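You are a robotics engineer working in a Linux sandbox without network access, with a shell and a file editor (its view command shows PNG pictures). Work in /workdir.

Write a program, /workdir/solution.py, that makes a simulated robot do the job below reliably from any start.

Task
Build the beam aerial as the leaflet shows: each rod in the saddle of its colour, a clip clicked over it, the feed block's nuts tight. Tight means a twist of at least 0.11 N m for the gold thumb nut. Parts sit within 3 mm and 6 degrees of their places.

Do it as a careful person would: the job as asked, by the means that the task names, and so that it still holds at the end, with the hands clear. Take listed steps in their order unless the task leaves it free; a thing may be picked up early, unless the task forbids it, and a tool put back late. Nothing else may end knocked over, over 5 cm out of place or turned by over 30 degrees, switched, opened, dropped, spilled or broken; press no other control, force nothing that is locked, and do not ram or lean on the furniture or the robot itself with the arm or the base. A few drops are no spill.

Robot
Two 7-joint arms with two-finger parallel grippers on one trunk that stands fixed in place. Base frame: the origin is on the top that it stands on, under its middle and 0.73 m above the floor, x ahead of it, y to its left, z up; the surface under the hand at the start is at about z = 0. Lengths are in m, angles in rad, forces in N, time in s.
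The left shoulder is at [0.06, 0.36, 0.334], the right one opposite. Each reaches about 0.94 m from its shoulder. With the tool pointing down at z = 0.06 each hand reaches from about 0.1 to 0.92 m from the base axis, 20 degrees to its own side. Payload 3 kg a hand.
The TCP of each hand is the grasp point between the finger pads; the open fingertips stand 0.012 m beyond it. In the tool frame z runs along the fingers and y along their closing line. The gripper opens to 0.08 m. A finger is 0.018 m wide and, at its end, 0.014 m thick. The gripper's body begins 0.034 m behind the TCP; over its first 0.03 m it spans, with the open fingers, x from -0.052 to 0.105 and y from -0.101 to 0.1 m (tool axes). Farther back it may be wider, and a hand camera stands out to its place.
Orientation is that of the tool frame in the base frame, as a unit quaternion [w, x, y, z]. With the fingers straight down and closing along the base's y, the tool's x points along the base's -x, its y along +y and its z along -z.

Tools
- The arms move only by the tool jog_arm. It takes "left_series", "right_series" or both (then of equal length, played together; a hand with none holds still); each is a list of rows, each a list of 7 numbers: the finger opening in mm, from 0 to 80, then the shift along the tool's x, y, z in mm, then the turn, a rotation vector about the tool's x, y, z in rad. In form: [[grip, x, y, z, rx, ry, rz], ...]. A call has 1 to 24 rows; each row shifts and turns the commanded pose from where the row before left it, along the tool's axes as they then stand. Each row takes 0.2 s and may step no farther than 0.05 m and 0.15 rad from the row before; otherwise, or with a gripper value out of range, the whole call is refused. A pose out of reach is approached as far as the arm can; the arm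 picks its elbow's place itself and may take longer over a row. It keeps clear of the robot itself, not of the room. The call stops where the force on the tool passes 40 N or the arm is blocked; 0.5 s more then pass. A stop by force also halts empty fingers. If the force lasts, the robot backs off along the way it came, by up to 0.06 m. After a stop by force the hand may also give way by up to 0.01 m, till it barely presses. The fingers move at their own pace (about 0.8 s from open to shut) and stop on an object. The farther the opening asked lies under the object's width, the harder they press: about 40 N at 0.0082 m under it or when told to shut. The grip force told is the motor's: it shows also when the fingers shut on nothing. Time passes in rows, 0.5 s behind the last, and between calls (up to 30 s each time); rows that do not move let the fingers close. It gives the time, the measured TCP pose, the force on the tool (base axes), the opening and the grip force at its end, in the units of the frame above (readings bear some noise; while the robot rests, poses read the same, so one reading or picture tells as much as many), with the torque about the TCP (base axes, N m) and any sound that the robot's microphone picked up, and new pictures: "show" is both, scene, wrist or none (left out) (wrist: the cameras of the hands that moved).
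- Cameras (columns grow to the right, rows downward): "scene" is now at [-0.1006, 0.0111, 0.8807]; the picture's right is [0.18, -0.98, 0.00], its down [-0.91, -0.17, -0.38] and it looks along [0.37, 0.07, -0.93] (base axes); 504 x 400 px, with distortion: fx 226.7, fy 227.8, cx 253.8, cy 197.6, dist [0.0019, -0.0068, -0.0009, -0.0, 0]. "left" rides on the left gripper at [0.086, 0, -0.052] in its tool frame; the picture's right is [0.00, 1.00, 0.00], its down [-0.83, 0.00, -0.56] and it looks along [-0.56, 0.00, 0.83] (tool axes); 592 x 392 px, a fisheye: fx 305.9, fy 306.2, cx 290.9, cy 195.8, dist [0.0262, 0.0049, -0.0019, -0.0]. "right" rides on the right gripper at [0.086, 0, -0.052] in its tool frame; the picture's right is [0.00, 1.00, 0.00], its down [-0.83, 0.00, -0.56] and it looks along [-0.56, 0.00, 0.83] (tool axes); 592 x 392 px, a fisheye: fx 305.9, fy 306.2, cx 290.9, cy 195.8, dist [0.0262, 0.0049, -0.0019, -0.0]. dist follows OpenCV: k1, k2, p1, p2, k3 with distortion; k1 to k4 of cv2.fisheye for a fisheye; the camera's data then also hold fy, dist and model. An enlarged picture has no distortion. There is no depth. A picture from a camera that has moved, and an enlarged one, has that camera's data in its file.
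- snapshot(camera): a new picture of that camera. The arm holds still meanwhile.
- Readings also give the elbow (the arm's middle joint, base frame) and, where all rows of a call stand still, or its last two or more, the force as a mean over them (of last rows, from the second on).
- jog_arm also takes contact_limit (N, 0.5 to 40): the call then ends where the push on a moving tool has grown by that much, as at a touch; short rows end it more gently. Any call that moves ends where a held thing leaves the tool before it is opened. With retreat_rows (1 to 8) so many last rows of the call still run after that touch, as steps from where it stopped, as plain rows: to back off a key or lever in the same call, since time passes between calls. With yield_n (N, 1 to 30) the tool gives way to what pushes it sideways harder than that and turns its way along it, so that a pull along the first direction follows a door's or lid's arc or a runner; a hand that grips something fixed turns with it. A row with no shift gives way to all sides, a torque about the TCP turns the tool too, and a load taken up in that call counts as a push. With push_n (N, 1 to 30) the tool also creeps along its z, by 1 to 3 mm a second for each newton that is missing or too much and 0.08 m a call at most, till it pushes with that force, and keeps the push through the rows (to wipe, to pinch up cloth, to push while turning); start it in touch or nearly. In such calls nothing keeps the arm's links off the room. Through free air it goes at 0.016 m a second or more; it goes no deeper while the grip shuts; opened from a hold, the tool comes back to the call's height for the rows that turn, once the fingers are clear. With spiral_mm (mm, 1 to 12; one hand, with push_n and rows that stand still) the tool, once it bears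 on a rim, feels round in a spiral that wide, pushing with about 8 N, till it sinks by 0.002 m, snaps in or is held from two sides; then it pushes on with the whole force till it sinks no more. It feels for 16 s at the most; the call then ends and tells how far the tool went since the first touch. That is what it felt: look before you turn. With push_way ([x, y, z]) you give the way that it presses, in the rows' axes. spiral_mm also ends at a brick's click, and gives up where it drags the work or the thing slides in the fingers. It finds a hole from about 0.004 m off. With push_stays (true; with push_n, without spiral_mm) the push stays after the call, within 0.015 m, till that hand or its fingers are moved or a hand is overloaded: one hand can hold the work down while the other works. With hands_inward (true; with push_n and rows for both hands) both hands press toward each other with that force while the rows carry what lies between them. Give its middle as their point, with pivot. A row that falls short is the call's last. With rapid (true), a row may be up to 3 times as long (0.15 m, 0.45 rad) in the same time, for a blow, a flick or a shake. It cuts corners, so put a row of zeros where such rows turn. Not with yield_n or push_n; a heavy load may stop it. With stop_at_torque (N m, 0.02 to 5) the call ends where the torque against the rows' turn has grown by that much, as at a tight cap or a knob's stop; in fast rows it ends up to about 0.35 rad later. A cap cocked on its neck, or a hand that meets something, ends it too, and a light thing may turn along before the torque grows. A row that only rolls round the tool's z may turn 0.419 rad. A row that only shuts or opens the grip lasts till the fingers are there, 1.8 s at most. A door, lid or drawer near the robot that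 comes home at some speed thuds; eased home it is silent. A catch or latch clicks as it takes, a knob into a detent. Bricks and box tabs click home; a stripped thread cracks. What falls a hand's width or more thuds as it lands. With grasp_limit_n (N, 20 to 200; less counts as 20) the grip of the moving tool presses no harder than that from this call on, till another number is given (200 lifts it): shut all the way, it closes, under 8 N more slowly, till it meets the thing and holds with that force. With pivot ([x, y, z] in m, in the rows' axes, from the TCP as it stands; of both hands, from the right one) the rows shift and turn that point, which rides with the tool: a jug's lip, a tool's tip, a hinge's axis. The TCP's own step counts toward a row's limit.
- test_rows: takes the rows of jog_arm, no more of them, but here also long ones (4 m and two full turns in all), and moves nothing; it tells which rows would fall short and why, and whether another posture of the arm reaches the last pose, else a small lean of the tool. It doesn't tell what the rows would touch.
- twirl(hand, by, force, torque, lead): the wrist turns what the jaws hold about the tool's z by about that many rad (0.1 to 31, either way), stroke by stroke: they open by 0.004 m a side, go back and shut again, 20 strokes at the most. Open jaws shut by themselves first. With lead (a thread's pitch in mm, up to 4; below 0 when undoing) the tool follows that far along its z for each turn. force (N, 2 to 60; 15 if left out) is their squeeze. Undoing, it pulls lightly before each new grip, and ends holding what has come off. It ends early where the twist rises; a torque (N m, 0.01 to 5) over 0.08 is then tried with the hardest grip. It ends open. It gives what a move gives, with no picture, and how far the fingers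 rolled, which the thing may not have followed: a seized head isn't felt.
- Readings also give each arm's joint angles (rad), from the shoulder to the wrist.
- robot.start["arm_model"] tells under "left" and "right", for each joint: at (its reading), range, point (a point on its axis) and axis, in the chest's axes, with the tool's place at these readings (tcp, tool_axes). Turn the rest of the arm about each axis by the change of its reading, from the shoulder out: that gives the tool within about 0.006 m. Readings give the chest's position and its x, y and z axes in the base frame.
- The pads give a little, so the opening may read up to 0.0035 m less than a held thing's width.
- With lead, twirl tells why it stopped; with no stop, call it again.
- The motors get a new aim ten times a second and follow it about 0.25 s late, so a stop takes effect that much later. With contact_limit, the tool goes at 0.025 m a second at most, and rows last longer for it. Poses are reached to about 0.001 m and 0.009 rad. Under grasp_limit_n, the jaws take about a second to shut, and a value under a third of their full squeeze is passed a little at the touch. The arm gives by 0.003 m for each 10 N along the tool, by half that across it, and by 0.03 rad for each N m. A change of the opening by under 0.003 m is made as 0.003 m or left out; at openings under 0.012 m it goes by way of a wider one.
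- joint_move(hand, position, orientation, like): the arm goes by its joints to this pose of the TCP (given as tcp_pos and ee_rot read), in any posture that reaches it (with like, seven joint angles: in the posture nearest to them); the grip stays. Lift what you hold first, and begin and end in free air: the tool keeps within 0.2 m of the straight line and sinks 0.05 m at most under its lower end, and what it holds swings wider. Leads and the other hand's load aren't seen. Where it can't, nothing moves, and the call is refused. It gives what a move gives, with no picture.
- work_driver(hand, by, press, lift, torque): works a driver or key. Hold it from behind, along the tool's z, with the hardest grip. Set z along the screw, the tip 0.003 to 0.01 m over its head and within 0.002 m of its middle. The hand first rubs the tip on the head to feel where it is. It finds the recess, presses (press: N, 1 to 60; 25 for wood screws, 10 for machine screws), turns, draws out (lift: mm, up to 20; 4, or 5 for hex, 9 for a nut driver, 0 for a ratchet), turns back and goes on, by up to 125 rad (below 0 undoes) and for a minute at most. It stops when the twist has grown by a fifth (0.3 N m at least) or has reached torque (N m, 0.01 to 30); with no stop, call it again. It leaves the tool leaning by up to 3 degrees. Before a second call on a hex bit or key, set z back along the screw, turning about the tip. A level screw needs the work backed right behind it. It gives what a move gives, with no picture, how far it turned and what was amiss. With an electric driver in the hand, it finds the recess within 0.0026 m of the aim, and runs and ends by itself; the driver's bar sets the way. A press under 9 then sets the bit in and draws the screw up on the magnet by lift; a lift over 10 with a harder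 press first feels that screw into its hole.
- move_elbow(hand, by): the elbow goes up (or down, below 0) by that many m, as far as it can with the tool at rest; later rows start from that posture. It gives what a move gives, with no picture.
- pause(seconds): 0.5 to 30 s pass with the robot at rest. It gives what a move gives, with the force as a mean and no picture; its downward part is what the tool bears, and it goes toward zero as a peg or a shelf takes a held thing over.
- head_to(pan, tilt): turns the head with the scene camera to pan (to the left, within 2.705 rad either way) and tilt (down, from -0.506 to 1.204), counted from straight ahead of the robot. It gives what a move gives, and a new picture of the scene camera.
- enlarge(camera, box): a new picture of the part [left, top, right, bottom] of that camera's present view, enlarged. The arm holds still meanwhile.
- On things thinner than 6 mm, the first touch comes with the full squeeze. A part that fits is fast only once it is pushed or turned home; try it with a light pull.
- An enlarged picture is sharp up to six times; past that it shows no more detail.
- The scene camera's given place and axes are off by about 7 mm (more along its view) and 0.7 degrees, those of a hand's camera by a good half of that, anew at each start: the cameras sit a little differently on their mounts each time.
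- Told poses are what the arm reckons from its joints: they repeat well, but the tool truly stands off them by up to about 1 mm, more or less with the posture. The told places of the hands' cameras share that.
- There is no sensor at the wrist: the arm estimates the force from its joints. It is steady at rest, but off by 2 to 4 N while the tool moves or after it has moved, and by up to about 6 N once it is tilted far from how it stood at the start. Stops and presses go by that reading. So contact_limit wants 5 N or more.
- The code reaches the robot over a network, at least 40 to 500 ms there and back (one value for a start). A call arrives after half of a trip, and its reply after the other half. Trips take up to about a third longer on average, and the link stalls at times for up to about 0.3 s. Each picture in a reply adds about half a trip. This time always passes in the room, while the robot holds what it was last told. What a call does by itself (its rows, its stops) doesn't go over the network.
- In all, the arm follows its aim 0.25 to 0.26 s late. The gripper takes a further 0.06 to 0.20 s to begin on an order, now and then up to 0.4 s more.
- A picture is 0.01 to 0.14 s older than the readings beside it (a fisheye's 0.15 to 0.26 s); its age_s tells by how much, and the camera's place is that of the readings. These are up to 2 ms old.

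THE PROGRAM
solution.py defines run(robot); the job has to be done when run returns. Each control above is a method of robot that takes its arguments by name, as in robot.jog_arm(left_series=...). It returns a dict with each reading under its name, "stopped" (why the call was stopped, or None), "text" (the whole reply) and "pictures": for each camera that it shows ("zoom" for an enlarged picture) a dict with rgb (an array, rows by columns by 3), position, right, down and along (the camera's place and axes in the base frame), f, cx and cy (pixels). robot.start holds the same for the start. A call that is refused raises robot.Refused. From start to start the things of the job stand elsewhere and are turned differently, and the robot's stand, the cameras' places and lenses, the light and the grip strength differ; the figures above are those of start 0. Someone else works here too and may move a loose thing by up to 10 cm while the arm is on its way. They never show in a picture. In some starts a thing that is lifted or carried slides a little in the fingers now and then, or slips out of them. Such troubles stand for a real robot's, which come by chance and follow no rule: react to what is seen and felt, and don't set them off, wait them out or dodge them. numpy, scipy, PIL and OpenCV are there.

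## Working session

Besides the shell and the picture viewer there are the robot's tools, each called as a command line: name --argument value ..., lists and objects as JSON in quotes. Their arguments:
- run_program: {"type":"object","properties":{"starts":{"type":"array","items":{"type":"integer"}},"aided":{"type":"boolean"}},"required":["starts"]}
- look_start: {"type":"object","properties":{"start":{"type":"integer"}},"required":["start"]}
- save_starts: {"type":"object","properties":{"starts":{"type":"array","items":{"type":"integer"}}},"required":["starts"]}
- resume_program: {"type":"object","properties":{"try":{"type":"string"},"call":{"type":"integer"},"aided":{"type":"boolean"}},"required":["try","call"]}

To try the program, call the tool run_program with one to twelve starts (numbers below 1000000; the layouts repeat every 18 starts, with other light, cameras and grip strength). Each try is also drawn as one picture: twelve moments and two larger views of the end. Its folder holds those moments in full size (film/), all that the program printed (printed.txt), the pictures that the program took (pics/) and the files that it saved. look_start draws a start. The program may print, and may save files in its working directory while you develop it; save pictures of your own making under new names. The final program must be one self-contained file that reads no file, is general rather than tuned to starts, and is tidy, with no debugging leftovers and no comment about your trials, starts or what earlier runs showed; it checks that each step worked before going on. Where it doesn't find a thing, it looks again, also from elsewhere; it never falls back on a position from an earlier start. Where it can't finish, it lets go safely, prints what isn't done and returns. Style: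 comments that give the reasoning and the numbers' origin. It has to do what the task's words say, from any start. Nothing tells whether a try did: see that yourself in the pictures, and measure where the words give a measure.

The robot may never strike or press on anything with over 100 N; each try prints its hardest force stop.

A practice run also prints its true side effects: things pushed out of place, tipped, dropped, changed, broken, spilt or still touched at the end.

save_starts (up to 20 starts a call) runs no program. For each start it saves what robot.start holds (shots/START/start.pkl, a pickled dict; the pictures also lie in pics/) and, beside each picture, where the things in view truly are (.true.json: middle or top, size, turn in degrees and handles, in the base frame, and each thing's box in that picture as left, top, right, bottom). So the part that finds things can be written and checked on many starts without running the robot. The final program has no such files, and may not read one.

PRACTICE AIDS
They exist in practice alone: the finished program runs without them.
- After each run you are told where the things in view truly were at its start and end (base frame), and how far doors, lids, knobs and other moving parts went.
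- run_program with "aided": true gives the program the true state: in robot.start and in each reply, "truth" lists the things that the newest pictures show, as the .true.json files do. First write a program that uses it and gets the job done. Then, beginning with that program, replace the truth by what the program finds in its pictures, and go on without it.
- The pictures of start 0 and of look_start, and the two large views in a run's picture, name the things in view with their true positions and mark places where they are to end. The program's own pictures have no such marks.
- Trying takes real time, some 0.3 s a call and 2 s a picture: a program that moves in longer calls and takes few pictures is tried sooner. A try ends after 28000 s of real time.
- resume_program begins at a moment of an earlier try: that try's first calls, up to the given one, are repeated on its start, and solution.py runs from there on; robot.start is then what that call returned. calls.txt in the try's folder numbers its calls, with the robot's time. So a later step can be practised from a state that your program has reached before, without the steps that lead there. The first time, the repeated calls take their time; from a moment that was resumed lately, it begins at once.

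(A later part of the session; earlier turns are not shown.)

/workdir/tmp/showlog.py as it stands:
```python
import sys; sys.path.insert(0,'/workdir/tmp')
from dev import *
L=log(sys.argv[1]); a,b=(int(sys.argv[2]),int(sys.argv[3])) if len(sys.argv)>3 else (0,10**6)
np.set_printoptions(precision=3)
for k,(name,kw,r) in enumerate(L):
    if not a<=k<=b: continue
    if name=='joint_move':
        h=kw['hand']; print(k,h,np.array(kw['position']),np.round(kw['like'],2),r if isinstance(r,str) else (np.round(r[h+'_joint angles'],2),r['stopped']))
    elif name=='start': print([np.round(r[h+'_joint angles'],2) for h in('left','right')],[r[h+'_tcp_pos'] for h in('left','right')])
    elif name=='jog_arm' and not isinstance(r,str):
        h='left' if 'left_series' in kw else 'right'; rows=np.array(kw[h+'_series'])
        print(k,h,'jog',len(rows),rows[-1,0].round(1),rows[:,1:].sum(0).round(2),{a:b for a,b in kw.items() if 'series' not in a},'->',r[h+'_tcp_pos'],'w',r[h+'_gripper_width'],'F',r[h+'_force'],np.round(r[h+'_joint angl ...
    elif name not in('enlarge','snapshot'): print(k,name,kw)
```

```bash
cd /workdir; wc -l src/*.py; cat src/m_job.py
```

```text
    87 src/a_head.py
   200 src/b_shapes.py
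   101 src/c_view.py
   130 src/d_fit.py
   275 src/e_match.py
   143 src/g_chain.py
   138 src/h_room.py
   293 src/i_arm.py
   425 src/j_plan.py
   456 src/k_sight.py
   451 src/m_job.py
  2699 total


# ----------------------------------------------------------------------------------------
# The job.
# ----------------------------------------------------------------------------------------

TOUCH = 6  # N; the force reading wanders by up to 4 N while the tool moves
# How high a part is held over its seat for a look: 8 mm or more over the studs or walls.
LOOK_LIFT = {"block": 0.034, "nut": 0.022, "clip": 0.024, **dict.fromkeys(COLOURS, 0.02)}
# How far over its seat a part comes to rest by itself: a nut on the thread, a clip on its catches.
FIRST_TOUCH = {"block": 0.0, "nut": 5.3 * MM, "clip": 1 * MM, **dict.fromkeys(COLOURS, 0.0)}
PITCH = 0.8  # mm; the studs are M5
TWIST = 0.16  # N m; the 0.11 asked for, and a margin for the wrist's estimate


def pose_error(kind, A, B):
    """The distance and angle between two poses of a part; a nut's turn doesn't count."""
    distance, angle = apart(A, B)
    return distance, np.arccos(min(1.0, A[:3, 2] @ B[:3, 2])) if kind == "nut" else angle


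class Job:
    def __init__(self, robot):
        self.robot = robot
        chest = pose(robot.start["chest position"], np.array(robot.start["chest axes"]).T)
        self.room = Room({hand: Chain(robot.start["arm_model"][hand], chest) for hand in HANDS})
        self.arms = [Arm(robot, hand, self.room) for hand in HANDS]
        self.arms[0].other, self.arms[1].other = self.arms[::-1]
        self.sight = Sight(robot, self.room, self.arms)
        self.failures = []  # the arm and the tool's pose, wherever one didn't get through
        self.shifted = []  # the seat and the part, whenever one was moved aside to get at another
        self.last_place = None  # where a part that goes missing was last
        self.known = 0  # how many parts were known after the latest search

    def prepare(self):
        """Gets the arms out of the way, calibrates the cameras and finds the parts."""
        self.sight.find_fixtures()
        for arm in self.arms:
            arm.choose_park()
        self.park()
        self.sight.turn_head(0, 1.2)
        self.sight.find_fixtures()
        for arm in self.arms:
            self.sight.calibrate_hand(arm)
        mean = (self.arms[0].boom + self.arms[1].boom) / 2
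        self.room.boom = pose(mean[:3, 3] * [1, 1, 0], bearing(mean[:3, 0]) * UP)
        self.sight.search(self.sight.all_found)
        self.known = len(self.room.parts)

    def park(self):
        """The arm that is farther out to its side goes first, to make way for the other."""
        for arm in sorted(self.arms, key=lambda arm: -arm.tcp[1, 3] * arm.chain.shoulder[1]):
            arm.retire()

    # Choosing the next move.

    def barred(self, arm, T):
        gaps = [apart(T, tried) for other, tried in self.failures if other is arm]
        return sum(distance < 0.012 and angle < 10 * DEG for distance, angle in gaps) >= 2

    def planner(self, part, seat=None):
        seat = seat or part.seat or next(
            seat for seat in SEATS if seat.kind == part.kind and not self.room.built(seat))
        return Planner(self.room, self.arms, self.sight.bench, self.barred, part, seat)

    def move_towards(self, seat, parts):
        """The move that gets one of the parts farthest on its way to the seat."""
        goal = self.room.boom @ seat.pose
        parts = sorted(parts, key=lambda part: (-round(part.pose[2, 2]), norm((part.pose - goal)[:3, 3])))
        planners = [self.planner(part, seat) for part in parts]
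        ways = Planner.fitting_move, Planner.tipping_move, Planner.clearing_move
        return next(filter(None, (way(planner) for way, planner in itertools.product(ways, planners))), None)

    def forget(self, near=None):
        """Strikes loose parts off the list so that they are looked for anew: all, or those within
        the hand's reach of one."""
        for part in self.room.loose():
            if near is None or norm((part.pose - near.pose)[:3, 3]) < 0.1:
                self.room.parts.remove(part)

    def find_lost(self):
        """Looks for parts that have gone missing at once, since they may lie in a hand's way."""
        if len(self.room.parts) < self.known:
            self.sight.search(lambda: len(self.room.parts) >= self.known, self.last_place)
        self.known = len(self.room.parts)

    def move_aside(self, part):
        """Moves a part to open bench, upright if that can be done in the same go. Tells whether
        there was a way to."""
        def plan():
            planner = self.planner(part)
            return planner.tipping_move() or planner.clearing_move()

        return self.attempt(plan) or self.rake_out(part)

    def rake_out(self, target):
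        """Sweeps a hemmed-in part out with a rod: with a loose one if there is any, or else with
        the last that has no clip on yet. Tells whether there was a way to."""
        room = self.room
        if aloft(target.pose) or room.leeway(target.pose[:3, 3]) > 0.08:
            return False
        unclipped = [room.built(seat.needs) for seat in SEATS[::-1]
                     if seat.kind == "clip" and not room.built(seat)]
        rods = [part for part in room.loose() + unclipped
                if part and part.kind in COLOURS and part is not target]
        return any(self.attempt(lambda: self.planner(rod).raking_move(target)) for rod in rods[:4])

    def attempt(self, plan, seat=None):
        """Carries out the move that plan() gives, and tells whether there was one."""
        move = plan()
        if move:
            self.carry_out(move, plan, seat)
        return bool(move)

    def clear_the_way(self, seat):
        """Moves out one part that the growing aerial would shut in. Tells whether there was one."""
        for part in self.room.loose():
            if part.kind != seat.kind and part.tries < 2:
                part.tries += 1
                if self.planner(part).gets_shut_in() and self.move_aside(part):
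                    return True
                part.tries = 2
        return False

    def advance(self, seat):
        """Makes one move for the seat's sake."""
        room = self.room
        if not room.loose(seat.kind):
            self.sight.search(lambda: room.loose(seat.kind))
        if not room.loose(seat.kind):
            self.forget()  # It may have been taken for another part, or for a phantom.
            self.sight.phantoms.clear()
            raise Setback("the part isn't to be found", 4)
        move = self.move_towards(seat, room.loose(seat.kind))
        if move:
            return self.carry_out(move, lambda: self.move_towards(seat, [move.part]), seat)
        wanted = cKDTree(np.vstack([carry(part.pose, SKINS[part.kind]) for part in room.loose(seat.kind)]))
        others = [(wanted.query(carry(part.pose, SKINS[part.kind]))[0].min(), part)
                  for part in room.loose() if part.kind != seat.kind]
        for distance, part in sorted(others, key=lambda pair: pair[0]):
            if distance < 0.12 and (seat, part) not in self.shifted:
                self.shifted.append((seat, part))
                if self.move_aside(part):
                    return
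        if any(self.rake_out(part) for part in room.loose(seat.kind)):
            return
        self.failures.clear()
        for part in room.loose(seat.kind):
            self.last_place = part.pose[:3, 3]
            self.sight.strike_off(part)
        raise Setback("neither hand can get at the part", 3)

    # Carrying a move out.

    def carry_out(self, move, replan, seat):
        """Looks at the part from above it, plans anew from that, and moves it."""
        part = move.part
        self.last_place = part.pose[:3, 3]
        for _ in range(3):
            arm = move.arm
            print("MOVE", part.kind, arm.hand, "seat" if move.seated is not None else move.rest[:3, 3], round(move.cost, 2), part.pose[:3, 3], move.grasp.tool[:3, 2])
            try:
                arm.travel(move.joints)
                self.sight.examine(arm, part)
            except Setback:
                self.failures += [(arm, move.grasp.tool)] * (1 if arm.is_near(move.way_in[-1]) else 2)
                raise
            move = replan()
            if not move:
                raise Setback("seen from close by, the part lies too awkwardly")
            arm = move.arm
            if arm.is_near(move.way_in[-1]) and np.abs(arm.joints - move.joints).max() < 0.6:
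                break
        else:
            arm.travel(move.joints)
        print("MOVE", part.kind, arm.hand, "seat" if move.seated is not None else move.rest[:3, 3], round(move.cost, 2), part.pose[:3, 3], move.grasp.tool[:3, 2])
        self.take_hold(move)
        if part.kind == "nut" and aloft(part.pose):  # It has caught on its thread and won't lift off.
            return self.fasten(arm, seat, move.seated)
        self.lift(move)
        over_origin = arm.joints
        try:
            if move.sweep:
                self.rake(arm, move.sweep)
            arm.travel(move.next_joints)
            if move.seated is None:
                self.set_down(arm, move.way_down, move.way_off, move.rest, move.grasp.opening)
            else:
                self.lower_into_seat(arm, seat, move.seated)
                self.fasten(arm, seat, move.seated)
        except Setback:
            self.last_place = arm.tcp[:3, 3]
            if arm.load:
                self.failures.append((arm, move.way_down[0] if move.seated is None else
                                      self.room.boom @ move.seated @ inverse(move.grasp.grip)))
                arm.travel(over_origin)
                self.set_down(arm, move.way_out, move.way_in, move.grasp.gripped, move.grasp.opening)
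            elif move.seated is not None and part not in self.room.parts:
                over_seat = shift(z=FIRST_TOUCH[part.kind]) @ arm.boom @ move.seated
                if norm((arm.tcp @ arm.grip - over_seat)[:2, 3]) < 0.005:  # It may have fallen onto it.
                    self.room.parts.append(Part(part.kind, over_seat))
            raise

    def rake(self, arm, sweep):
        """Wherever the sweep ends, its target has to be looked for afterwards."""
        arm.travel(sweep.joints)
        self.room.parts.remove(sweep.target)
        self.last_place = sweep.end
        passed = [*sweep.way_in[::-1], DIP @ sweep.arc[0], *sweep.arc]
        arm.go(*passed, step=0.012, contact_limit=TOUCH + 4)
        print("raked", arm.arrived, arm.width, str(arm.stopped)[:18], len(sweep.arc), sweep.target.kind, sweep.target.pose[:3, 3], sweep.end)
        if arm.arrived:
            arm.go(*sweep.way_out, step=0.02)
            return
        self.failures += [(arm, sweep.arc[0])] * 2
        reached = np.argmin([norm((arm.tcp - T)[:3, 3]) for T in passed])
        arm.go(*passed[:max(1, reached)][::-1], step=0.012)

    def descend(self, arm, way):
        """Goes down a way: briskly while the hand is 12 mm clear of everything, and then
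        feeling for a touch. Gives the distance by which it fell short."""
        way = [arm.aim, *way[::-1]]
        steps = [T for A, B in zip(way, way[1:]) for T in between(A, B, 0.012, 0.1)]
        cloud = self.room.cloud(arm.load)

        def clear(T):
            points = carry(T, arm.outline())
            return points[:, 2].min() > 0.014 and cloud.query(points)[0].min() > 0.012 and hand_gap(
                T, max(arm.width, arm.opening), cloud.data[cloud.query_ball_point(T[:3, 3], 0.17)]) > 0.012

        brisk = len(list(itertools.takewhile(clear, steps[:-1])))
        if brisk:
            arm.go(*steps[:brisk - 1][1::2], steps[brisk - 1])
        if arm.arrived:
            arm.go(*steps[brisk:], step=0.012, contact_limit=TOUCH + 2)
        return norm((arm.tcp - steps[-1])[:3, 3])

    def withdraw(self, arm, way):
        """Goes up a way from wherever the tool is on it."""
        arm.go(*[T for T in way[1:-1] if T[2, 3] > arm.tcp[2, 3]], way[-1], step=0.02)

    def take_hold(self, move):
        arm, part, grasp = move.arm, move.part, move.grasp
        self.sight.glimpses.clear()
        arm.sounds = ""
        arm.jaws(grasp.opening)
        if self.descend(arm, move.way_in) > 3 * MM:
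            # A touch means that things lie otherwise than thought; without one, it is the arm
            # that can't get there.
            self.failures += [(arm, grasp.tool)] * (1 if arm.stopped else 2)
            if arm.stopped:
                self.forget(near=part)
            self.withdraw(arm, move.way_in)
            raise Setback("the hand didn't get down to the part")
        arm.jaws(0)
        # The pads give by up to 3.5 mm. Any hold will do just to move the part.
        exact = move.seated is not None or grasp.down is not grasp.tool
        print("grasp", part.kind, arm.width, grasp.width, (arm.tcp - grasp.tool)[:3, 3] / MM)
        if arm.width < 2 * MM or (exact and not -3.5 * MM < arm.width - grasp.width < 1.5 * MM):
            self.failures.append((arm, grasp.tool))
            arm.jaws(min(0.08, max(grasp.opening, arm.width + 4 * MM)))
            self.withdraw(arm, move.way_in)
            raise Setback("the jaws didn't shut on the part as they should")
        arm.load, arm.grip = part, inverse(arm.tcp) @ grasp.gripped
        part.held, part.seat = True, None
        arm.grip[1, 3] = grasp.grip[1, 3]  # The jaws centre the part.

    def lift(self, move):
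        arm, grasp, (low, out, high) = move.arm, move.grasp, move.way_out
        if np.abs(out - low).max() > 1e-6:
            arm.go(low, out, step=0.01, contact_limit=TOUCH + 4)
            if not arm.arrived:
                self.failures += [(arm, grasp.tool)] * 2
                self.release(arm, arm.tcp @ arm.grip, grasp.opening)
                arm.rise()
                raise Setback("the part caught on something")
        arm.go(high, step=0.02)

    def release(self, arm, T, opening):
        part, arm.load = arm.load, None
        part.held, part.pose = False, T
        arm.jaws(opening)
        return part

    def set_down(self, arm, way_down, way_off, rest, opening):
        """Lets go only once the bench is felt. The last of the way is slow, or it would knock."""
        self.descend(arm, [shift(z=3 * MM) @ way_down[0], *way_down[1:]])
        if arm.arrived:
            arm.go(shift(z=-12 * MM) @ arm.aim, step=1.2 * MM, contact_limit=TOUCH)
        print("set down", (arm.tcp - way_down[0])[:3, 3] / MM)
        if arm.arrived:
            raise Setback("there is no bench under the part")
        self.release(arm, rest, opening).tries = 2
        self.withdraw(arm, way_off)

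    # Building a part in.

    def look_at_seat(self, arm, seat, *poses):
        """An enlarged picture of the seat and of its part at these poses, and the boom's pose
        in it. Errors of the camera and the arm then cancel between the boom and the part."""
        corners = CORNERS[seat.kind].clip(-0.045, 0.045)
        deck = carry(arm.boom @ seat.pose, [(x, y, -0.012) for x in (-0.03, 0.03) for y in (-0.02, 0.02)])
        view = arm.look(np.vstack([deck] + [carry(T, 1.15 * corners) for T in poses]))
        blockers = self.room.solids()[:-2] + arm.solids() + [(SHAPES[seat.kind], poses[0])]
        T, share = fit(view, SHAPES["boom"], arm.boom, [2.5 * MM, 2.5 * MM, 0.8 * MM, 0, 0, 0.5 * DEG],
                       blockers=blockers)
        print("  boom", round(share, 2), ((T - arm.boom) @ seat.pose)[:3, 3] / MM, rotvec(inverse(arm.boom) @ T)[2] / DEG)
        return view, T if share > 0.35 else arm.boom

    def measure_grip(self, arm, view, planned):
        """Finds the held part in the picture. It may have slid or turned between the pads."""
        kind, axes, blockers = arm.load.kind, arm.tcp[:3, :3], arm.solids()
        near = [2.5 * MM, 1.5 * MM, 0.8 * MM, 1 * DEG, 3 * DEG, 1 * DEG * (kind != "nut")]
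        T, share = fit(view, SHAPES[kind], arm.tcp @ arm.grip, near, axes, blockers)
        slid = arm.tcp @ arm.grip
        for spread in ([10 * MM, 1.5 * MM, 8 * MM, 0, 20 * DEG, 0], near):
            slid, slid_share = fit(view, SHAPES[kind], slid, spread, axes, blockers)
        print("  grip", round(share, 2), (inverse(arm.tcp) @ T - arm.grip)[:3, 3] / MM, rotvec(inverse(arm.tcp) @ T @ inverse(arm.grip)) / DEG, "| slid", round(slid_share, 2), (inverse(arm.tcp) @ slid - arm.grip)[:3, 3] / MM, rotvec(inverse(arm.tcp) @ slid @ inverse(arm.grip)) / DEG)
        if slid_share > share + 0.05:
            T, share = slid, slid_share
        arm.grip = inverse(arm.tcp) @ T
        if share < 0.45 or arm.grip[:3, 2] @ planned[:3, 2] < np.cos(14 * DEG):
            raise Setback("the part sits badly in the fingers")

    def in_place(self, arm, view, part, boom):
        """Checks in the picture that a built part sits well within the 3 mm and 6 degrees that are
        allowed. If it doesn't, it has to be looked for anew."""
        kind, should = part.kind, boom @ inverse(self.room.boom) @ part.pose
        blockers = self.room.solids(part) + arm.solids()
        blockers += [(SHAPES[arm.load.kind], arm.tcp @ arm.grip)] if arm.load else []
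        T, share = refit(view, kind, should, blockers)
        distance, angle = pose_error(kind, T, should)
        print("  in place", kind, round(share, 2), (inverse(should) @ T)[:3, 3] / MM, round(angle / DEG, 1))
        if share < 0.4 or distance > 2.5 * MM or angle > 5 * DEG:
            self.room.parts.remove(part)
            raise Setback(f"the {part.seat.name} isn't in its place")

    def align(self, arm, seat, seated):
        """Holds the part over its seat and corrects that by sight. Gives the tool's pose with the
        part home."""
        goal, planned = arm.boom @ seated @ inverse(arm.grip), arm.grip
        for _ in range(4):
            arm.go(shift(z=LOOK_LIFT[seat.kind]) @ goal, step=0.012, contact_limit=TOUCH + 2)
            view, boom = self.look_at_seat(arm, seat, arm.tcp @ arm.grip)
            self.measure_grip(arm, view, planned)
            if seat.kind == "clip":
                self.in_place(arm, view, self.room.built(seat.needs), boom)
            before, goal = goal, boom @ seated @ inverse(arm.grip)
            distance, angle = apart(before, goal)
            if distance < 2.5 * MM and angle < 2.5 * DEG:
                return goal
        raise Setback("the part doesn't keep still in the fingers")

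    def lower_into_seat(self, arm, seat, seated):
        """Lowers the part till it bears on its seat; if it lands on a rim, feels round for the way in."""
        for attempt in range(3):
            goal = self.align(arm, seat, seated)
            # The tool stands a little off its aim, and keeps doing so on the way down.
            aim = pose((arm.aim - arm.tcp)[:3, 3]) @ goal
            touch = FIRST_TOUCH[seat.kind]
            arm.go(shift(z=LOOK_LIFT[seat.kind] - 2 * MM) @ aim, shift(z=touch - 4 * MM) @ aim,
                   step=2 * MM, contact_limit=TOUCH)
            height = (arm.tcp - goal)[2, 3] - touch
            print("  lowered", seat.kind, round(height / MM, 1), (arm.tcp - goal)[:2, 3] / MM)
            if height > 2 * MM and attempt:
                height = (arm.press(10, spiral_mm=3) - goal)[2, 3] - touch
                print("  spiral", round(height / MM, 1))
            if height < 2 * MM:
                return goal
            arm.go(shift(z=LOOK_LIFT[seat.kind] - height - touch) @ arm.aim, step=0.01)
        raise Setback("the part doesn't go into its seat")

    def click(self, arm):
        """Push fits take up to 30 N. This one may have snapped at the first touch already."""
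        for force in (16, 23, 30):
            arm.press(force)
            if "snap" in arm.sounds.split("pop")[-1]:
                return
        raise Setback("the clip doesn't click")

    def tighten(self, arm):
        """The thread is 5.3 mm long, which is 42 rad. Tells whether the twist was reached."""
        for _ in range(5):
            reply = arm.note(self.robot.twirl(hand=arm.hand, by=15, force=25, torque=TWIST, lead=PITCH))
            arm.aim = arm.tcp
            if "torque asked for" in reply["text"]:
                return True
        return False

    def fasten(self, arm, seat, seated):
        """Clicks or screws a part that is on its seat home, lets go, and checks it."""
        opening, fast = arm.width + PLAY, True
        if seat.kind == "clip":
            self.click(arm)
        if seat.kind == "nut":
            part, arm.load = arm.load, None
            fast = self.tighten(arm)
            arm.load = part
        part = self.release(arm, self.room.boom @ seated, opening)
        part.seat = seat
        arm.go(shift(z=0.045) @ arm.aim, step=0.015)
        view, boom = self.look_at_seat(arm, seat, arm.boom @ seated)
        self.in_place(arm, view, part, boom)
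        if not fast:
            part.seat = None
            raise Setback("the nut doesn't get tight")
        print("BUILT", seat.name)

    # The whole.

    def empty_hands(self):
        """As a last resort, sets down what a hand still holds on whatever is under it."""
        for arm in self.arms:
            if arm.load:
                arm.go(shift(z=-arm.tcp[2, 3]) @ arm.aim, step=0.012, contact_limit=TOUCH)
                self.last_place = arm.tcp[:3, 3]
                self.room.parts.remove(self.release(arm, arm.tcp @ arm.grip, min(0.08, arm.width + PLAY)))
                arm.rise()

    def build(self):
        """Works through the leaflet in its order, and goes back to a step that has come undone."""
        trouble = dict.fromkeys(SEATS, 0.0)
        while seat := next((seat for seat in SEATS if not self.room.built(seat)), None):
            if trouble[seat] > 22:
                raise Setback(f"the {seat.name} can't be built in")
            trouble[seat] += 0.25  # so that no step can go on for ever
            try:
                self.empty_hands()
                self.find_lost()
                if not self.clear_the_way(seat):
                    self.advance(seat)
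            except Setback as setback:
                print(f"{seat.name}: {setback}")
                trouble[seat] += setback.weight

    def assemble(self):
        self.prepare()
        self.build()
        self.park()
        self.sight.check_rods()


def run(robot):
    job = Job(robot)
    for stage in (job.assemble, job.empty_hands, job.park):
        try:
            stage()
        except Exception as trouble:  # Whatever it is, the hands still have to let go and get clear.
            print(f"Stopped: {trouble}")
    undone = [seat.name for seat in SEATS if not job.room.built(seat)]
    print("Not done: " + ", ".join(undone) if undone else "The aerial is built.")
```

```bash
cd /workdir; grep -v aloft runs/040_start3015/out.txt | awk -F'[][ ]' '$2>=95 && $2<=330' | cut -c1-220 | head -120
```

```text
[95 188s]    . jog_arm stopped in row 4 (right hand): the force on the tool changed by as much as was asked; the commanded pose now lies on the row's line, as far along as the tool got
[95 188s] set down [-0.2243  0.3962  0.6501]
[97 191s] MOVE block right seat 0.06 [0.2805 0.019  0.007 ] [ 0. -0. -1.]
[100 195s] examine block right 0.72 (array([1.5292, 0.0364, 0.    ]), array([0., 0., 1.])) 0.88
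[100 195s] MOVE block right seat -0.06 [0.2821 0.0191 0.007 ] [ 0. -0. -1.]
[104 201s] grasp block 0.0277 0.028 [-0.0208  0.3516 -0.15  ]
[108 208s]   boom 0.8 [ 0.2172  0.3609 -0.3729] -0.14336079439347524
[108 208s]   grip 0.88 [-2.5099  0.2315 -0.1669] [0.162  0.0424 0.5149] | slid 0.87 [-3.1572  0.2004  0.2044] [ 0.1212 -0.226   0.4363]
[109 213s]    . jog_arm stopped in row 20 (right hand): the force on the tool changed by as much as was asked; the commanded pose now lies on the row's line, as far along as the tool got
[109 213s]   lowered block 0.7 [-0.3149  0.0337]
[112 216s]   boom 0.7 [ 0.4626  0.2255 -0.0431] -0.014377793361457924
[112 216s]   in place block 0.86 [-0.6857  0.3845 -0.1526] 0.7
[112 216s] BUILT feed block
[112 216s] MOVE nut left seat 0.88 [ 0.2152 -0.2007  0.0066] [ 0.  0. -1.]
[120 233s] examine nut left 0.56 (array([ 0.8677, -1.3143,  0.    ]), array([0., 0., 1.])) 0.74
[120 233s] MOVE nut left seat -0.08 [ 0.2161 -0.202   0.0066] [ 0.  0. -1.]
[124 241s] grasp nut 0.0169 0.0175 [ 0.0496 -0.2844  0.25  ]
[128 246s]   boom 0.52 [ 1.7887  0.5886 -0.1042] -0.17455243120812314
[128 246s]   grip 0.82 [-0.6601  1.1669 -0.018 ] [ 0.0062  1.237  -0.    ] | slid 0.82 [-1.0447  1.167   0.2611] [-0.0145  0.7003 -0.0001]
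[129 249s]    . jog_arm stopped in row 9 (left hand): the force on the tool changed by as much as was asked; the commanded pose now lies on the row's line, as far along as the tool got
[129 249s]   lowered nut 5.0 [-0.3888 -0.4254]
[132 251s]   boom 0.7 [-0.9741  0.3621 -0.0247] 0.05882593033135495
[132 251s]   grip 0.83 [0.251  0.1094 0.05  ] [-0.0895  0.0338 -0.    ] | slid 0.83 [0.2531 0.1149 0.0492] [-0.0372  0.1315 -0.    ]
[133 254s]    . jog_arm stopped in row 11 (left hand): the force on the tool changed by as much as was asked; the commanded pose now lies on the row's line, as far along as the tool got
[133 254s]   lowered nut -0.6 [0.0251 0.4993]
[134 306s]    . twirl fingers rolled: 14.992 | strokes: 6
[135 366s]    . twirl fingers rolled: 14.992 | strokes: 7
[136 400s]    . twirl stopped: the force on the tool passed its limit at 40 N (the readings are from after the stop); the commanded pose is now the measured one | fingers rolled: 6.161 | strokes: 5
[137 402s]    . twirl fingers rolled: 0.0 | strokes: 0 | stopped: the jaws are shut, and hold nothing
[138 404s]    . twirl fingers rolled: 0.0 | strokes: 0 | stopped: the jaws are shut, and hold nothing
[141 407s]   boom 0.69 [-1.0677  0.4764 -0.1717] 0.11034953802963944
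[141 407s]   in place nut 0.71 [-0.188   0.1015 -0.1795] 1.0
[141 407s] thumb nut 1: the nut doesn't get tight
[141 407s] MOVE nut left seat 0.43 [0.3808 0.1779 0.0725] [-0.  0. -1.]
[143 409s] examine nut left 0.5 (array([ 0.1003,  0.3529, -0.5105]), array([ 0.0092, -0.0164,  0.9998])) 0.75
[143 409s] MOVE nut left seat 0.55 [0.3809 0.1782 0.072 ] [ 0.0091 -0.0164 -0.9998]
[146 414s] examine nut left 0.5 (array([-0.0803, -0.5896, -0.5875]), array([0.0281, 0.0103, 0.9996])) 0.75
[146 414s] thumb nut 1: seen from close by, the part lies too awkwardly
[146 414s] MOVE nut left [ 0.2503 -0.1309  0.0066] 0.34 [ 0.3512 -0.0916  0.0066] [ 0.309   0.     -0.9511]
[148 418s] examine nut left 0.53 (array([ 0.9593, -0.3008,  0.    ]), array([0., 0., 1.])) 0.71
[148 418s] MOVE nut left [ 0.2503 -0.1309  0.0066] -0.06 [ 0.3522 -0.0919  0.0066] [ 0.309   0.     -0.9511]
[152 424s] grasp nut 0.0169 0.0175 [ 0.0003 -0.0643  0.3517]
[157 432s]    . jog_arm stopped in row 5 (left hand): the force on the tool changed by as much as was asked; the commanded pose now lies on the row's line, as far along as the tool got
[157 432s] set down [ 0.3166 -0.3674  0.1517]
[159 435s] MOVE nut left seat 0.25 [ 0.2503 -0.1309  0.0066] [-0. -0. -1.]
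[161 437s] examine nut left 0.55 (array([1.2831, 0.5494, 0.    ]), array([0., 0., 1.])) 0.69
[161 437s] MOVE nut left seat -0.09 [ 0.2516 -0.1304  0.0066] [-0. -0. -1.]
[165 444s] grasp nut 0.0166 0.0175 [-0.0722  0.1562 -0.05  ]
[169 449s]   boom 0.41 [-0.3059 -1.4094  0.0875] 0.1674522028563595
[169 449s]   grip 0.84 [-1.3972  1.2718 -0.113 ] [-0.0093  0.0898 -0.    ] | slid 0.84 [-1.5613  1.2928 -0.0263] [-0.0585  0.6188 -0.0001]
[170 451s]    . jog_arm stopped in row 8 (left hand): the force on the tool changed by as much as was asked; the commanded pose now lies on the row's line, as far along as the tool got
[170 451s]   lowered nut 7.7 [-0.3828 -0.3048]
[173 453s]   boom 0.56 [-0.1539 -1.0983 -0.2274] -0.05035324798349919
[173 453s]   grip 0.84 [0.304  0.2761 0.167 ] [-0.0181  0.4418  0.    ] | slid 0.86 [0.2123 0.2792 0.225 ] [-0.0276  0.6106 -0.0001]
[174 455s]    . jog_arm stopped in row 7 (left hand): the force on the tool changed by as much as was asked; the commanded pose now lies on the row's line, as far along as the tool got
[174 455s]   lowered nut 7.7 [0.1334 0.2121]
[175 472s]    . jog_arm the left tool went since the first touch: [0.0002, -0.0031, -0.0004]
[176 473s]   spiral 6.2
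[179 475s]   boom 0.53 [-0.1113 -0.6348 -0.2667] 0.06514253794252489
[179 475s]   grip 0.81 [-0.5578  0.1555 -0.5701] [-0.0841  0.0135  0.    ] | slid 0.83 [ 0.6513  0.1809 -1.3426] [-0.1446  0.8898 -0.001 ]
[180 478s]    . jog_arm stopped in row 9 (left hand): the force on the tool changed by as much as was asked; the commanded pose now lies on the row's line, as far along as the tool got
[180 478s]   lowered nut 7.0 [-0.063   0.1963]
[181 495s]    . jog_arm the left tool went since the first touch: [0.0032, 0.0003, 0.0]
[182 496s]   spiral 6.7
[188 506s]    . jog_arm stopped in row 9 (left hand): the force on the tool changed by as much as was asked; the commanded pose now lies on the row's line, as far along as the tool got
[188 506s] set down [ 0.2278  0.3562 -4.55  ]
[190 509s] thumb nut 1: the part doesn't go into its seat
[190 509s] MOVE nut left seat -0.08 [ 0.2516 -0.1304  0.0066] [-0. -0. -1.]
[191 509s] examine nut left 0.5 (array([1.0899, 0.3136, 0.    ]), array([0., 0., 1.])) 0.71
[191 509s] MOVE nut left seat -0.08 [ 0.2527 -0.13    0.0066] [-0. -0. -1.]
[195 516s] grasp nut 0.0158 0.0175 [-0.0621 -0.5574  0.25  ]
[199 521s]   boom 0.49 [-0.3359 -0.7732 -0.2082] 0.08804263992339834
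[199 521s]   grip 0.86 [-0.8393  1.5251  0.083 ] [-0.115   0.0469 -0.    ] | slid 0.87 [-1.139   1.517   0.2692] [-0.1406  0.192   0.0003]
[200 523s]    . jog_arm stopped in row 8 (left hand): the force on the tool changed by as much as was asked; the commanded pose now lies on the row's line, as far along as the tool got
[200 523s]   lowered nut 7.8 [ 0.4157 -0.2669]
[203 525s]   boom 0.55 [-0.3134 -0.803  -0.424 ] -0.0032369832743223913
[203 525s]   grip 0.85 [-0.1128 -0.0893  0.141 ] [-0.0996  0.4757 -0.    ] | slid 0.85 [-0.3649 -0.0929  0.3185] [-0.117   0.3636 -0.0002]
[204 527s]    . jog_arm stopped in row 7 (left hand): the force on the tool changed by as much as was asked; the commanded pose now lies on the row's line, as far along as the tool got
[204 527s]   lowered nut 7.7 [-0.3147  0.0693]
[205 544s]    . jog_arm the left tool went since the first touch: [0.003, -0.0016, -0.0005]
[206 545s]   spiral 7.2
[209 546s]   boom 0.51 [-0.3286 -0.635  -0.37  ] 0.009002061360108789
[209 546s]   grip 0.82 [-0.5434 -0.1145 -0.2301] [-0.1575  0.649   0.    ] | slid 0.82 [-0.3409 -0.0711 -0.3706] [-0.2025  1.0469 -0.0021]
[210 549s]    . jog_arm stopped in row 8 (left hand): the force on the tool changed by as much as was asked; the commanded pose now lies on the row's line, as far along as the tool got
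[210 549s]   lowered nut 7.4 [-0.5415  0.0569]
[211 566s]    . jog_arm the left tool went since the first touch: [0.0032, 0.0008, -0.0002]
[212 567s]   spiral 7.2
[218 576s]    . jog_arm stopped in row 8 (left hand): the force on the tool changed by as much as was asked; the commanded pose now lies on the row's line, as far along as the tool got
[218 576s] set down [-0.3621  0.1426 -3.65  ]
[220 580s] thumb nut 1: the part doesn't go into its seat
[220 580s] MOVE nut left seat 0.0 [ 0.2527 -0.13    0.0066] [-0. -0. -1.]
[221 580s] examine nut left 0.51 (array([0.4735, 0.4727, 0.    ]), array([0., 0., 1.])) 0.74
[221 580s] MOVE nut left seat 0.0 [ 0.2531 -0.1296  0.0066] [-0. -0. -1.]
[225 586s] grasp nut 0.0158 0.0175 [ 0.5644 -0.2301  0.35  ]
[229 592s]   boom 0.5 [ 1.4371  0.6776 -0.1527] -0.14080325095516058
[229 592s]   grip 0.82 [-2.662   1.4148 -0.1473] [-0.0604  0.8195 -0.    ] | slid 0.82 [-3.1708  1.4423  0.146 ] [-0.0181  1.3755 -0.0002]
[230 595s]    . jog_arm stopped in row 8 (left hand): the force on the tool changed by as much as was asked; the commanded pose now lies on the row's line, as far along as the tool got
[230 595s]   lowered nut 8.1 [-0.057   0.0227]
[233 596s]   boom 0.46 [0.3116 0.4832 0.2642] -0.07042900599512217
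[233 596s]   grip 0.8 [-0.0411  0.0679  0.1713] [-0.1372  1.0477 -0.    ] | slid 0.8 [-0.3051  0.0551  0.3452] [-0.0258  1.0762 -0.0003]
[234 598s]    . jog_arm stopped in row 7 (left hand): the force on the tool changed by as much as was asked; the commanded pose now lies on the row's line, as far along as the tool got
[234 598s]   lowered nut 7.6 [-0.6188  0.3641]
[235 616s]    . jog_arm the left tool went since the first touch: [0.0032, -0.0002, -0.001]
[236 616s]   spiral 6.3
[239 618s]   boom 0.49 [0.6271 0.27   0.2346] -0.11090870917562395
[239 618s]   grip 0.78 [-0.9403 -0.2162 -0.2904] [-0.0929  0.668  -0.    ] | slid 0.78 [-0.3087 -0.2071 -0.7009] [-0.0528  1.5714 -0.0005]
[240 620s]    . jog_arm stopped in row 8 (left hand): the force on the tool changed by as much as was asked; the commanded pose now lies on the row's line, as far along as the tool got
[240 620s]   lowered nut 7.0 [-0.0022  0.132 ]
[241 631s]    . jog_arm the left tool went since the first touch: [0.0011, 0.0014, -0.0006] | stopped in row 8 (left hand): the force on the tool passed its limit at 40 N (the readings are from after the stop); the comma
[241 631s]   spiral 6.0
[247 641s]    . jog_arm stopped in row 8 (left hand): the force on the tool changed by as much as was asked; the commanded pose now lies on the row's line, as far along as the tool got
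[247 641s] set down [-0.5356  0.0699 -4.25  ]
[249 644s] thumb nut 1: the part doesn't go into its seat
[249 644s] MOVE nut left seat 0.01 [ 0.2531 -0.1296  0.0066] [-0. -0. -1.]
[251 646s] examine nut left 0.52 (array([-0.1757,  0.5945,  0.    ]), array([0., 0., 1.])) 0.67
[251 646s] MOVE nut left seat -0.01 [ 0.253  -0.129   0.0066] [-0. -0. -1.]
[255 652s] grasp nut 0.0158 0.0175 [-0.0599 -0.1245  0.15  ]
[259 658s]   boom 0.51 [ 1.758   0.6407 -0.1295] -0.19085250407871948
[259 658s]   grip 0.79 [-3.0915  1.408  -0.2509] [0.005  0.7705 0.    ] | slid 0.81 [-3.5871  1.4383  0.0499] [-0.1178  0.9053 -0.0011]
[260 660s]    . jog_arm stopped in row 8 (left hand): the force on the tool changed by as much as was asked; the commanded pose now lies on the row's line, as far along as the tool got
```

```bash
cd /workdir/tmp; python showlog.py 040_start3015 132 141 2>&1 | cut -c1-900
```

```text
133 left jog 11 0.0 [ 1.81  0.13 20.14  0.   -0.   -0.  ] {'contact_limit': 6} -> [0.3807, 0.1771, 0.0864] w 0.0166 F [-0.6, -0.4, 2.0] [ 0.52  0.07 -0.01  2.83 -0.05  0.22  0.56] stopped in row 11 (left hand): the force
134 twirl {'hand': 'left', 'by': 15, 'force': 25, 'torque': 0.16, 'lead': 0.8}
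135 twirl {'hand': 'left', 'by': 15, 'force': 25, 'torque': 0.16, 'lead': 0.8}
136 twirl {'hand': 'left', 'by': 15, 'force': 25, 'torque': 0.16, 'lead': 0.8}
137 twirl {'hand': 'left', 'by': 15, 'force': 25, 'torque': 0.16, 'lead': 0.8}
138 twirl {'hand': 'left', 'by': 15, 'force': 25, 'torque': 0.16, 'lead': 0.8}
139 left jog 1 26.6 [0. 0. 0. 0. 0. 0.] {} -> [0.3786, 0.1768, 0.0926] w 0.027 F [0.3, -0.7, 0.3] [-0.75  0.13  1.17  2.82 -0.48  0.28 -3.42] 
140 left jog 3 26.6 [  0.29  -1.04 -44.99   0.     0.     0.  ] {} -> [0.3792, 0.1769, 0.1377] w 0.027 F [1.3, -0.7, -1.6] [-1.56  0.28  1.95  2.81 -0.6   0.49 -3.34] 
```

```bash
cd /workdir; cat tmp/showlog.py; grep -h "twirl" runs/03[6-9]*/out.txt runs/040*/out.txt | sed 's/^\[[0-9]* [0-9]*s\] *//' | sed -E 's/[0-9]+\.[0-9]+/X/g; s/strokes: [0-9]+/strokes: N/' | sort | uniq -c | sort -rn | cut -c1-300
```

```text
import sys; sys.path.insert(0,'/workdir/tmp')
from dev import *
L=log(sys.argv[1]); a,b=(int(sys.argv[2]),int(sys.argv[3])) if len(sys.argv)>3 else (0,10**6)
np.set_printoptions(precision=3)
for k,(name,kw,r) in enumerate(L):
    if not a<=k<=b: continue
    if name=='joint_move':
        h=kw['hand']; print(k,h,np.array(kw['position']),np.round(kw['like'],2),r if isinstance(r,str) else (np.round(r[h+'_joint angles'],2),r['stopped']))
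    elif name=='start': print([np.round(r[h+'_joint angles'],2) for h in('left','right')],[r[h+'_tcp_pos'] for h in('left','right')])
    elif name=='jog_arm' and not isinstance(r,str):
        h='left' if 'left_series' in kw else 'right'; rows=np.array(kw[h+'_series'])
        print(k,h,'jog',len(rows),rows[-1,0].round(1),rows[:,1:].sum(0).round(2),{a:b for a,b in kw.items() if 'series' not in a},'->',r[h+'_tcp_pos'],'w',r[h+'_gripper_width'],'F',r[h+'_force'],np.round(r[h+'_joint angles'],2),(r['stopped'] or '')[:40])
    elif name not in('enlarge','snapshot'): print(k,name,kw)
    142 . twirl fingers rolled: X | strokes: N
     70 . twirl fingers rolled: X | strokes: N | stopped: the twist at the wrist rose to the torque asked for
      2 . twirl fingers rolled: X | strokes: N | stopped: the jaws are shut, and hold nothing
      1 . twirl stopped: the force on the tool passed its limit at 40 N (the readings are from after the stop); the commanded pose is now the measured one | fingers rolled: X | strokes: N
```

```bash
cd /workdir; cat src/i_arm.py
```

```text
# ----------------------------------------------------------------------------------------
# One arm: its readings, moves and camera.
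# ----------------------------------------------------------------------------------------

class Setback(Exception):
    """A step didn't work out; it can be planned anew from how things now stand. The weight
    tells how much that counts towards giving the step up."""

    def __init__(self, what, weight=1):
        super().__init__(what)
        self.weight = weight


class Arm:
    def __init__(self, robot, hand, room):
        self.robot, self.hand, self.room, self.chain = robot, hand, room, room.chains[hand]
        self.sounds = ""  # what the microphone has picked up lately
        self.note(robot.start)
        self.aim, self.opening = self.tcp, min(self.width, 0.08)
        self.lens = robot.start["pictures"][hand]
        self.mount = inverse(self.tcp) @ View(self.lens).told
        self.fix = None  # the camera's true pose in the told one, once calibrated
        self.boom = None  # the boom's pose as this arm reckons it
        self.table = table_colour(self.lens["rgb"])
        self.other = None
        self.park = self.joints
        self.trail = []  # the postures that the arm has come by since it was parked
        self.arrived, self.stopped = True, None  # how the last move ended
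        self.load, self.grip = None, None  # the part held and its pose in the tool frame

    def note(self, reply):
        w, x, y, z = reply[self.hand + "_ee_rot"]
        self.tcp = pose(reply[self.hand + "_tcp_pos"], Rotation.from_quat([x, y, z, w]).as_matrix())
        self.width = reply[self.hand + "_gripper_width"]
        self.joints = np.array(reply[self.hand + "_joint angles"])
        self.sounds += "".join(line for line in reply.get("text", "").splitlines() if "heard" in line)
        return reply

    def outline(self):
        """Points on the hand and on what it holds, in the tool frame."""
        if self.load is None:
            return hand_points(self.opening)
        return np.vstack([hand_points(self.width), carry(self.grip, SKINS[self.load.kind][::4])])

    def solids(self):
        """The hand as its own camera sees it: shapes and poses."""
        halves = [self.tcp, self.tcp @ turn(z=np.pi)]
        return ([(HALF_HAND[:3], T @ shift(y=self.width / 2)) for T in halves]
                + [(HALF_HAND[3:], T) for T in halves])

    def choose_park(self):
        """The idle arm waits high up and as far round to its own side as the wall allows. There
        it is out of the other arm's way and out of the head's view of the bench."""
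        for azimuth in np.arange(80, -61, -10) * DEG * np.sign(self.chain.shoulder[1]):
            at = self.chain.shoulder * [1, 1, 0] + carry(turn(z=azimuth), (0.4, 0, 0.72))
            T = downward(at, azimuth + np.pi / 2)
            found = self.room.wall_gap(carry(T, HAND_POINTS)).min() > 0.06 and self.posture(T)
            if found:
                self.park = found[1]
                return

    def link_gap(self, joints, other_joints):
        """The room left round the links from the elbow on, for a stack of postures. They stay
        above all that lies on the bench."""
        first, second, radius = self.chain.links(joints)
        link = np.array([2, 2, 3, 3, 3, 3, 4, 4, 5, 5])
        share = np.array([0, 1, 0, 0.25, 0.5, 0.75, 0, 1, 0, 1])[:, None]
        points = first[:, link] + share * (second - first)[:, link]
        others = self.other.chain.links(other_joints)
        gap = (np.minimum(self.room.gap(points, others), points[..., 2] - 0.04) - radius[link]).min(1)
        # joint_move keeps the wrist's middle 0.22 m from the axis of the other shoulder.
        wrists = (first[:, 4] + second[:, 4]) / 2
        return np.minimum(gap, capsule_gap(wrists, others[0][1:2], others[1][1:2], 0.222))

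    def posture(self, T, ways=(), spare=0.08):
        """The easiest posture at T from which the arm can follow each way, a list of poses,
        while the other arm is parked. Gives its cost and the joints at the first way's end."""
        chain = self.chain

        def ranked(lasts):
            found = chain.postures(T, lasts)
            found = found[chain.spare(found) > spare]
            strain = chain.strain(found)
            found, strain = found[strain < 5], strain[strain < 5]
            gap = self.link_gap(found, self.other.park) if len(found) else strain
            cost = strain + 0.5 * ramp(gap, 0.03, 0)
            return [(cost[k], found[k]) for k in np.argsort(cost) if gap[k] > 0]

        coarse = ranked(np.arange(chain.low[6], chain.high[6], 4 * DEG))
        if not coarse:
            return None
        fine = ranked(coarse[0][1][6] + np.linspace(-3, 3, 25) * DEG)
        for cost, joints in fine[:1] + coarse[2:14:4]:
            ends = [self.traced(joints, T, way, spare) for way in ways or [[]]]
            if all(end is not None for end in ends):
                return cost, ends[0]
        return None

    def viewpoint(self, T, spare):
        """As posture, for the open hand at T, which has to be well clear of the big things too."""
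        parked = self.other.chain.links(self.other.park)
        clear = self.room.gap(carry(T, hand_points(0.08)), parked).min() > 0.02
        return self.posture(T, spare=spare) if clear else None

    def traced(self, joints, T, way, spare):
        """The joints after jogging from T along the way, or None if something is in the way."""
        passed = [joints]
        for A, B in zip([T, *way], way):
            for step in between(A, B, 0.05, 0.3):
                passed.append(self.chain.follow(passed[-1], step))
                if passed[-1] is None or self.chain.spare(passed[-1]) < spare / 2:
                    return None
        passed = np.array(passed)
        clear = self.link_gap(passed, self.other.park).min() > 0
        return passed[-1] if clear and (not way or self.chain.agility(passed).min() > 0.11) else None

    def route(self, goal, seed=0):
        """Postures that lead to the goal on straight lines in joint space, high enough over the
        bench and clear of the big things, or None."""
        outline, other = self.outline(), self.other.chain.links(self.other.joints)

        def gap(path):
            tools = self.chain.forward(path)[0]
            points = outline @ tools[:, :3, :3].transpose(0, 2, 1) + tools[:, None, :3, 3]
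            height = points[..., 2].min(1) - 0.08
            return np.min([height, self.room.gap(points, other).min(1),
                           self.link_gap(path, self.other.joints)], 0)

        def clear(a, b):
            share = np.linspace(0, 1, int(np.abs(b - a).max() / 0.1) + 6)[:, None]
            # 15 mm to spare, but for the first and last stretch if an end has less.
            need = np.minimum(0.015, np.minimum(ends[0] + 0.02 * norm(a + share * (b - a) - start),
                                                ends[1] + 0.02 * norm(a + share * (b - a) - goal)))
            return all((gap((a + share * (b - a))[k::3]) > need[k::3] - 0.004).all() for k in range(3))

        start = self.joints
        ends = gap(np.array([start, goal]))
        if not seed and clear(start, goal):
            return [goal]
        rng = np.random.default_rng(seed)
        vias = start + rng.uniform(0, 1, (400, 1)) * (goal - start)
        vias += rng.normal(0, 1, vias.shape) * rng.uniform(0.05, 0.7, (400, 1))
        vias = vias.clip(self.chain.low + 0.1, self.chain.high - 0.1)
        at_ends, tools = (self.chain.forward(joints)[0] for joints in (np.array([start, goal]), vias))
        # A part isn't carried higher or farther out than need be: 0.1 m of detour count as a rad.
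        length = norm(tools[:, None, :3, 3] - at_ends[:, :3, 3]).sum(1)
        effort = norm(vias - start) + norm(vias - goal) + 10 * length * bool(self.load)
        upright = tools[:, 2, 2] < at_ends[:, 2, 2].max() + 0.25  # The hand keeps pointing down.
        vias = vias[upright][np.argsort(effort[upright])]
        vias = vias[gap(vias) > 0.02]
        firsts, lasts = [], []
        for via in vias:
            onward, back = clear(start, via), clear(via, goal)
            if onward and back:
                return [via, goal]
            firsts += [via] * onward
            lasts += [via] * back
        for first, last in itertools.product(firsts[:12], lasts[:12]):
            if clear(first, last):
                return [first, last, goal]
        return None

    def swing(self, joints, again=True):
        """Goes to a posture on the straight line in joint space, and tells whether that was allowed.
        Where that line takes the tool 0.2 m off the straight line in space, or 0.05 m under its
        lower end, joint_move would pick a way of its own; so such a line is gone in halves."""
        start = self.joints
        tools = self.chain.forward(np.linspace(start, joints, 15))[0]
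        T, path, halves = tools[-1], tools[:, :3, 3], ((start + joints) / 2, joints)
        if (norm(path - np.linspace(path[0], path[-1], 15)).max() > 0.16
                or path[:, 2].min() < path[[0, -1], 2].min() - 0.03):
            return all(self.swing(half, again) for half in halves)
        try:
            reply = self.note(self.robot.joint_move(
                hand=self.hand, position=T[:3, 3].tolist(), like=joints.tolist(),
                orientation=np.roll(Rotation.from_matrix(T[:3, :3]).as_quat(), 1).tolist()))
        except self.robot.Refused:
            return again and all(self.swing(half, False) for half in halves)
        self.trail.append(start)
        self.arrived = not reply["stopped"] and apart(self.tcp, T)[0] < 0.005
        self.aim = T if self.arrived else self.tcp
        self.check_load()
        if not self.arrived:
            raise Setback(f"the {self.hand} arm was stopped: {reply['stopped']}")
        return True

    def travel(self, joints):
        """Parks the other arm and goes to the posture, if need be by way of its own park."""
        self.other.retire()
        if not self.move_to(joints):
            self.retire()
            if not self.move_to(joints):
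                raise Setback(f"no way for the {self.hand} arm")

    def retire(self):
        """Goes to the park. Where it finds no way there, it first goes back as it came."""
        trail = self.trail[:]
        while not self.move_to(self.park):
            if not (trail and self.swing(trail.pop())):
                raise Setback(f"no way back for the {self.hand} arm")
        self.trail.clear()

    def stands_at(self, joints):
        """Joints 1 and 3 can make up for each other, so it is the links that count."""
        here, there = (self.chain.forward(q) for q in (self.joints, joints))
        return np.abs(here[0] - there[0]).max() < 0.012 and norm(here[1] - there[1]).max() < 0.02

    def is_near(self, T):
        distance, angle = apart(self.tcp, T)
        return distance < 0.025 and angle < 16 * DEG

    def move_to(self, joints):
        """Tells whether the arm got there."""
        if self.stands_at(joints):
            return True
        self.rise()
        routes = (self.route(joints, seed) for seed in range(3))
        return any(route and all(self.swing(via) for via in route) for route in routes)

    def check_load(self):
        """The thinnest hold, on a rod's shaft, is 6 mm wide."""
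        if self.load and self.width < 2 * MM:
            self.room.parts.remove(self.load)
            self.load = None
            raise Setback("the part slipped out of the fingers")

    def rise(self):
        above = raised(self.aim, self.outline())
        if above[2, 3] - self.aim[2, 3] > 0.008:
            self.go(above)

    def go(self, *poses, step=0.035, opening=None, still=0, **more):
        """Jogs through the poses, then stands for some rows. Gives the reply; self.arrived
        tells whether the tool got there."""
        if opening is not None:
            self.opening = opening
        moves = []
        for goal in poses:
            for T in between(self.aim, goal, step, 0.12):
                move = inverse(self.aim) @ T
                moves.append([*move[:3, 3] / MM, *rotvec(move)])
                self.aim = T
        rows = [[float(v) for v in (self.opening / MM, *move)] for move in moves + [[0] * 6] * still]
        for first in range(0, len(rows), 24):  # A call takes 24 rows at the most.
            reply = self.note(self.robot.jog_arm(
                **{self.hand + "_series": rows[first:first + 24]}, **more))
            if reply["stopped"]:
                break
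        distance, angle = apart(self.aim, self.tcp)
        self.stopped = reply["stopped"]
        self.arrived = not self.stopped and distance < 2.5 * MM and angle < 1.5 * DEG
        if not self.arrived:
            self.aim = self.tcp  # Rows go on from where the arm stopped.
        self.check_load()
        return reply

    def press(self, force, **more):
        """Pushes straight down and eases off again. Gives the tool's pose under the push."""
        self.go(still=8, push_n=force, push_way=(-self.aim[2, :3]).tolist(), **more)
        pressed = self.tcp
        if not self.stopped:  # A stop has taken the push off already.
            # The arm gives by 0.3 mm to the N, so its aim has gone that much deeper than the tool.
            self.aim = shift(z=-0.3 * MM * force) @ pressed
            self.go(shift(z=-0.5 * MM) @ pressed, step=3 * MM)
        self.aim = self.tcp
        return pressed

    def jaws(self, opening):
        return self.go(opening=opening, still=1)

    def camera_at(self, T):
        """The hand's camera as it would stand with the tool at T."""
        told = T @ self.mount
        axes = dict(zip(("right", "down", "along", "position"), told[:3].T))
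        return View({**self.lens, **axes}, self.fix)

    def look(self, points=None):
        """A picture, enlarged round the points if any are given."""
        if points is None:
            return View(self.robot.snapshot(camera=self.hand)["pictures"][self.hand], self.fix)
        return enlarged(self.robot, self.hand, self.camera_at(self.tcp), points, self.fix)


def enlarged(robot, camera, view, points, fix):
    """A new, square picture of the part of the view that shows the points."""
    pixels = view.project(points)
    low, high = pixels.min(0), pixels.max(0)
    half = np.clip((high - low).max() / 2, view.size[0] / 20, view.size.min() / 2)
    middle = np.clip((low + high) / 2, half, view.size - half)
    frame = [int(v) for v in (*middle - half, *middle + half)]
    return View(robot.enlarge(camera=camera, box=frame)["pictures"]["zoom"], fix)
```

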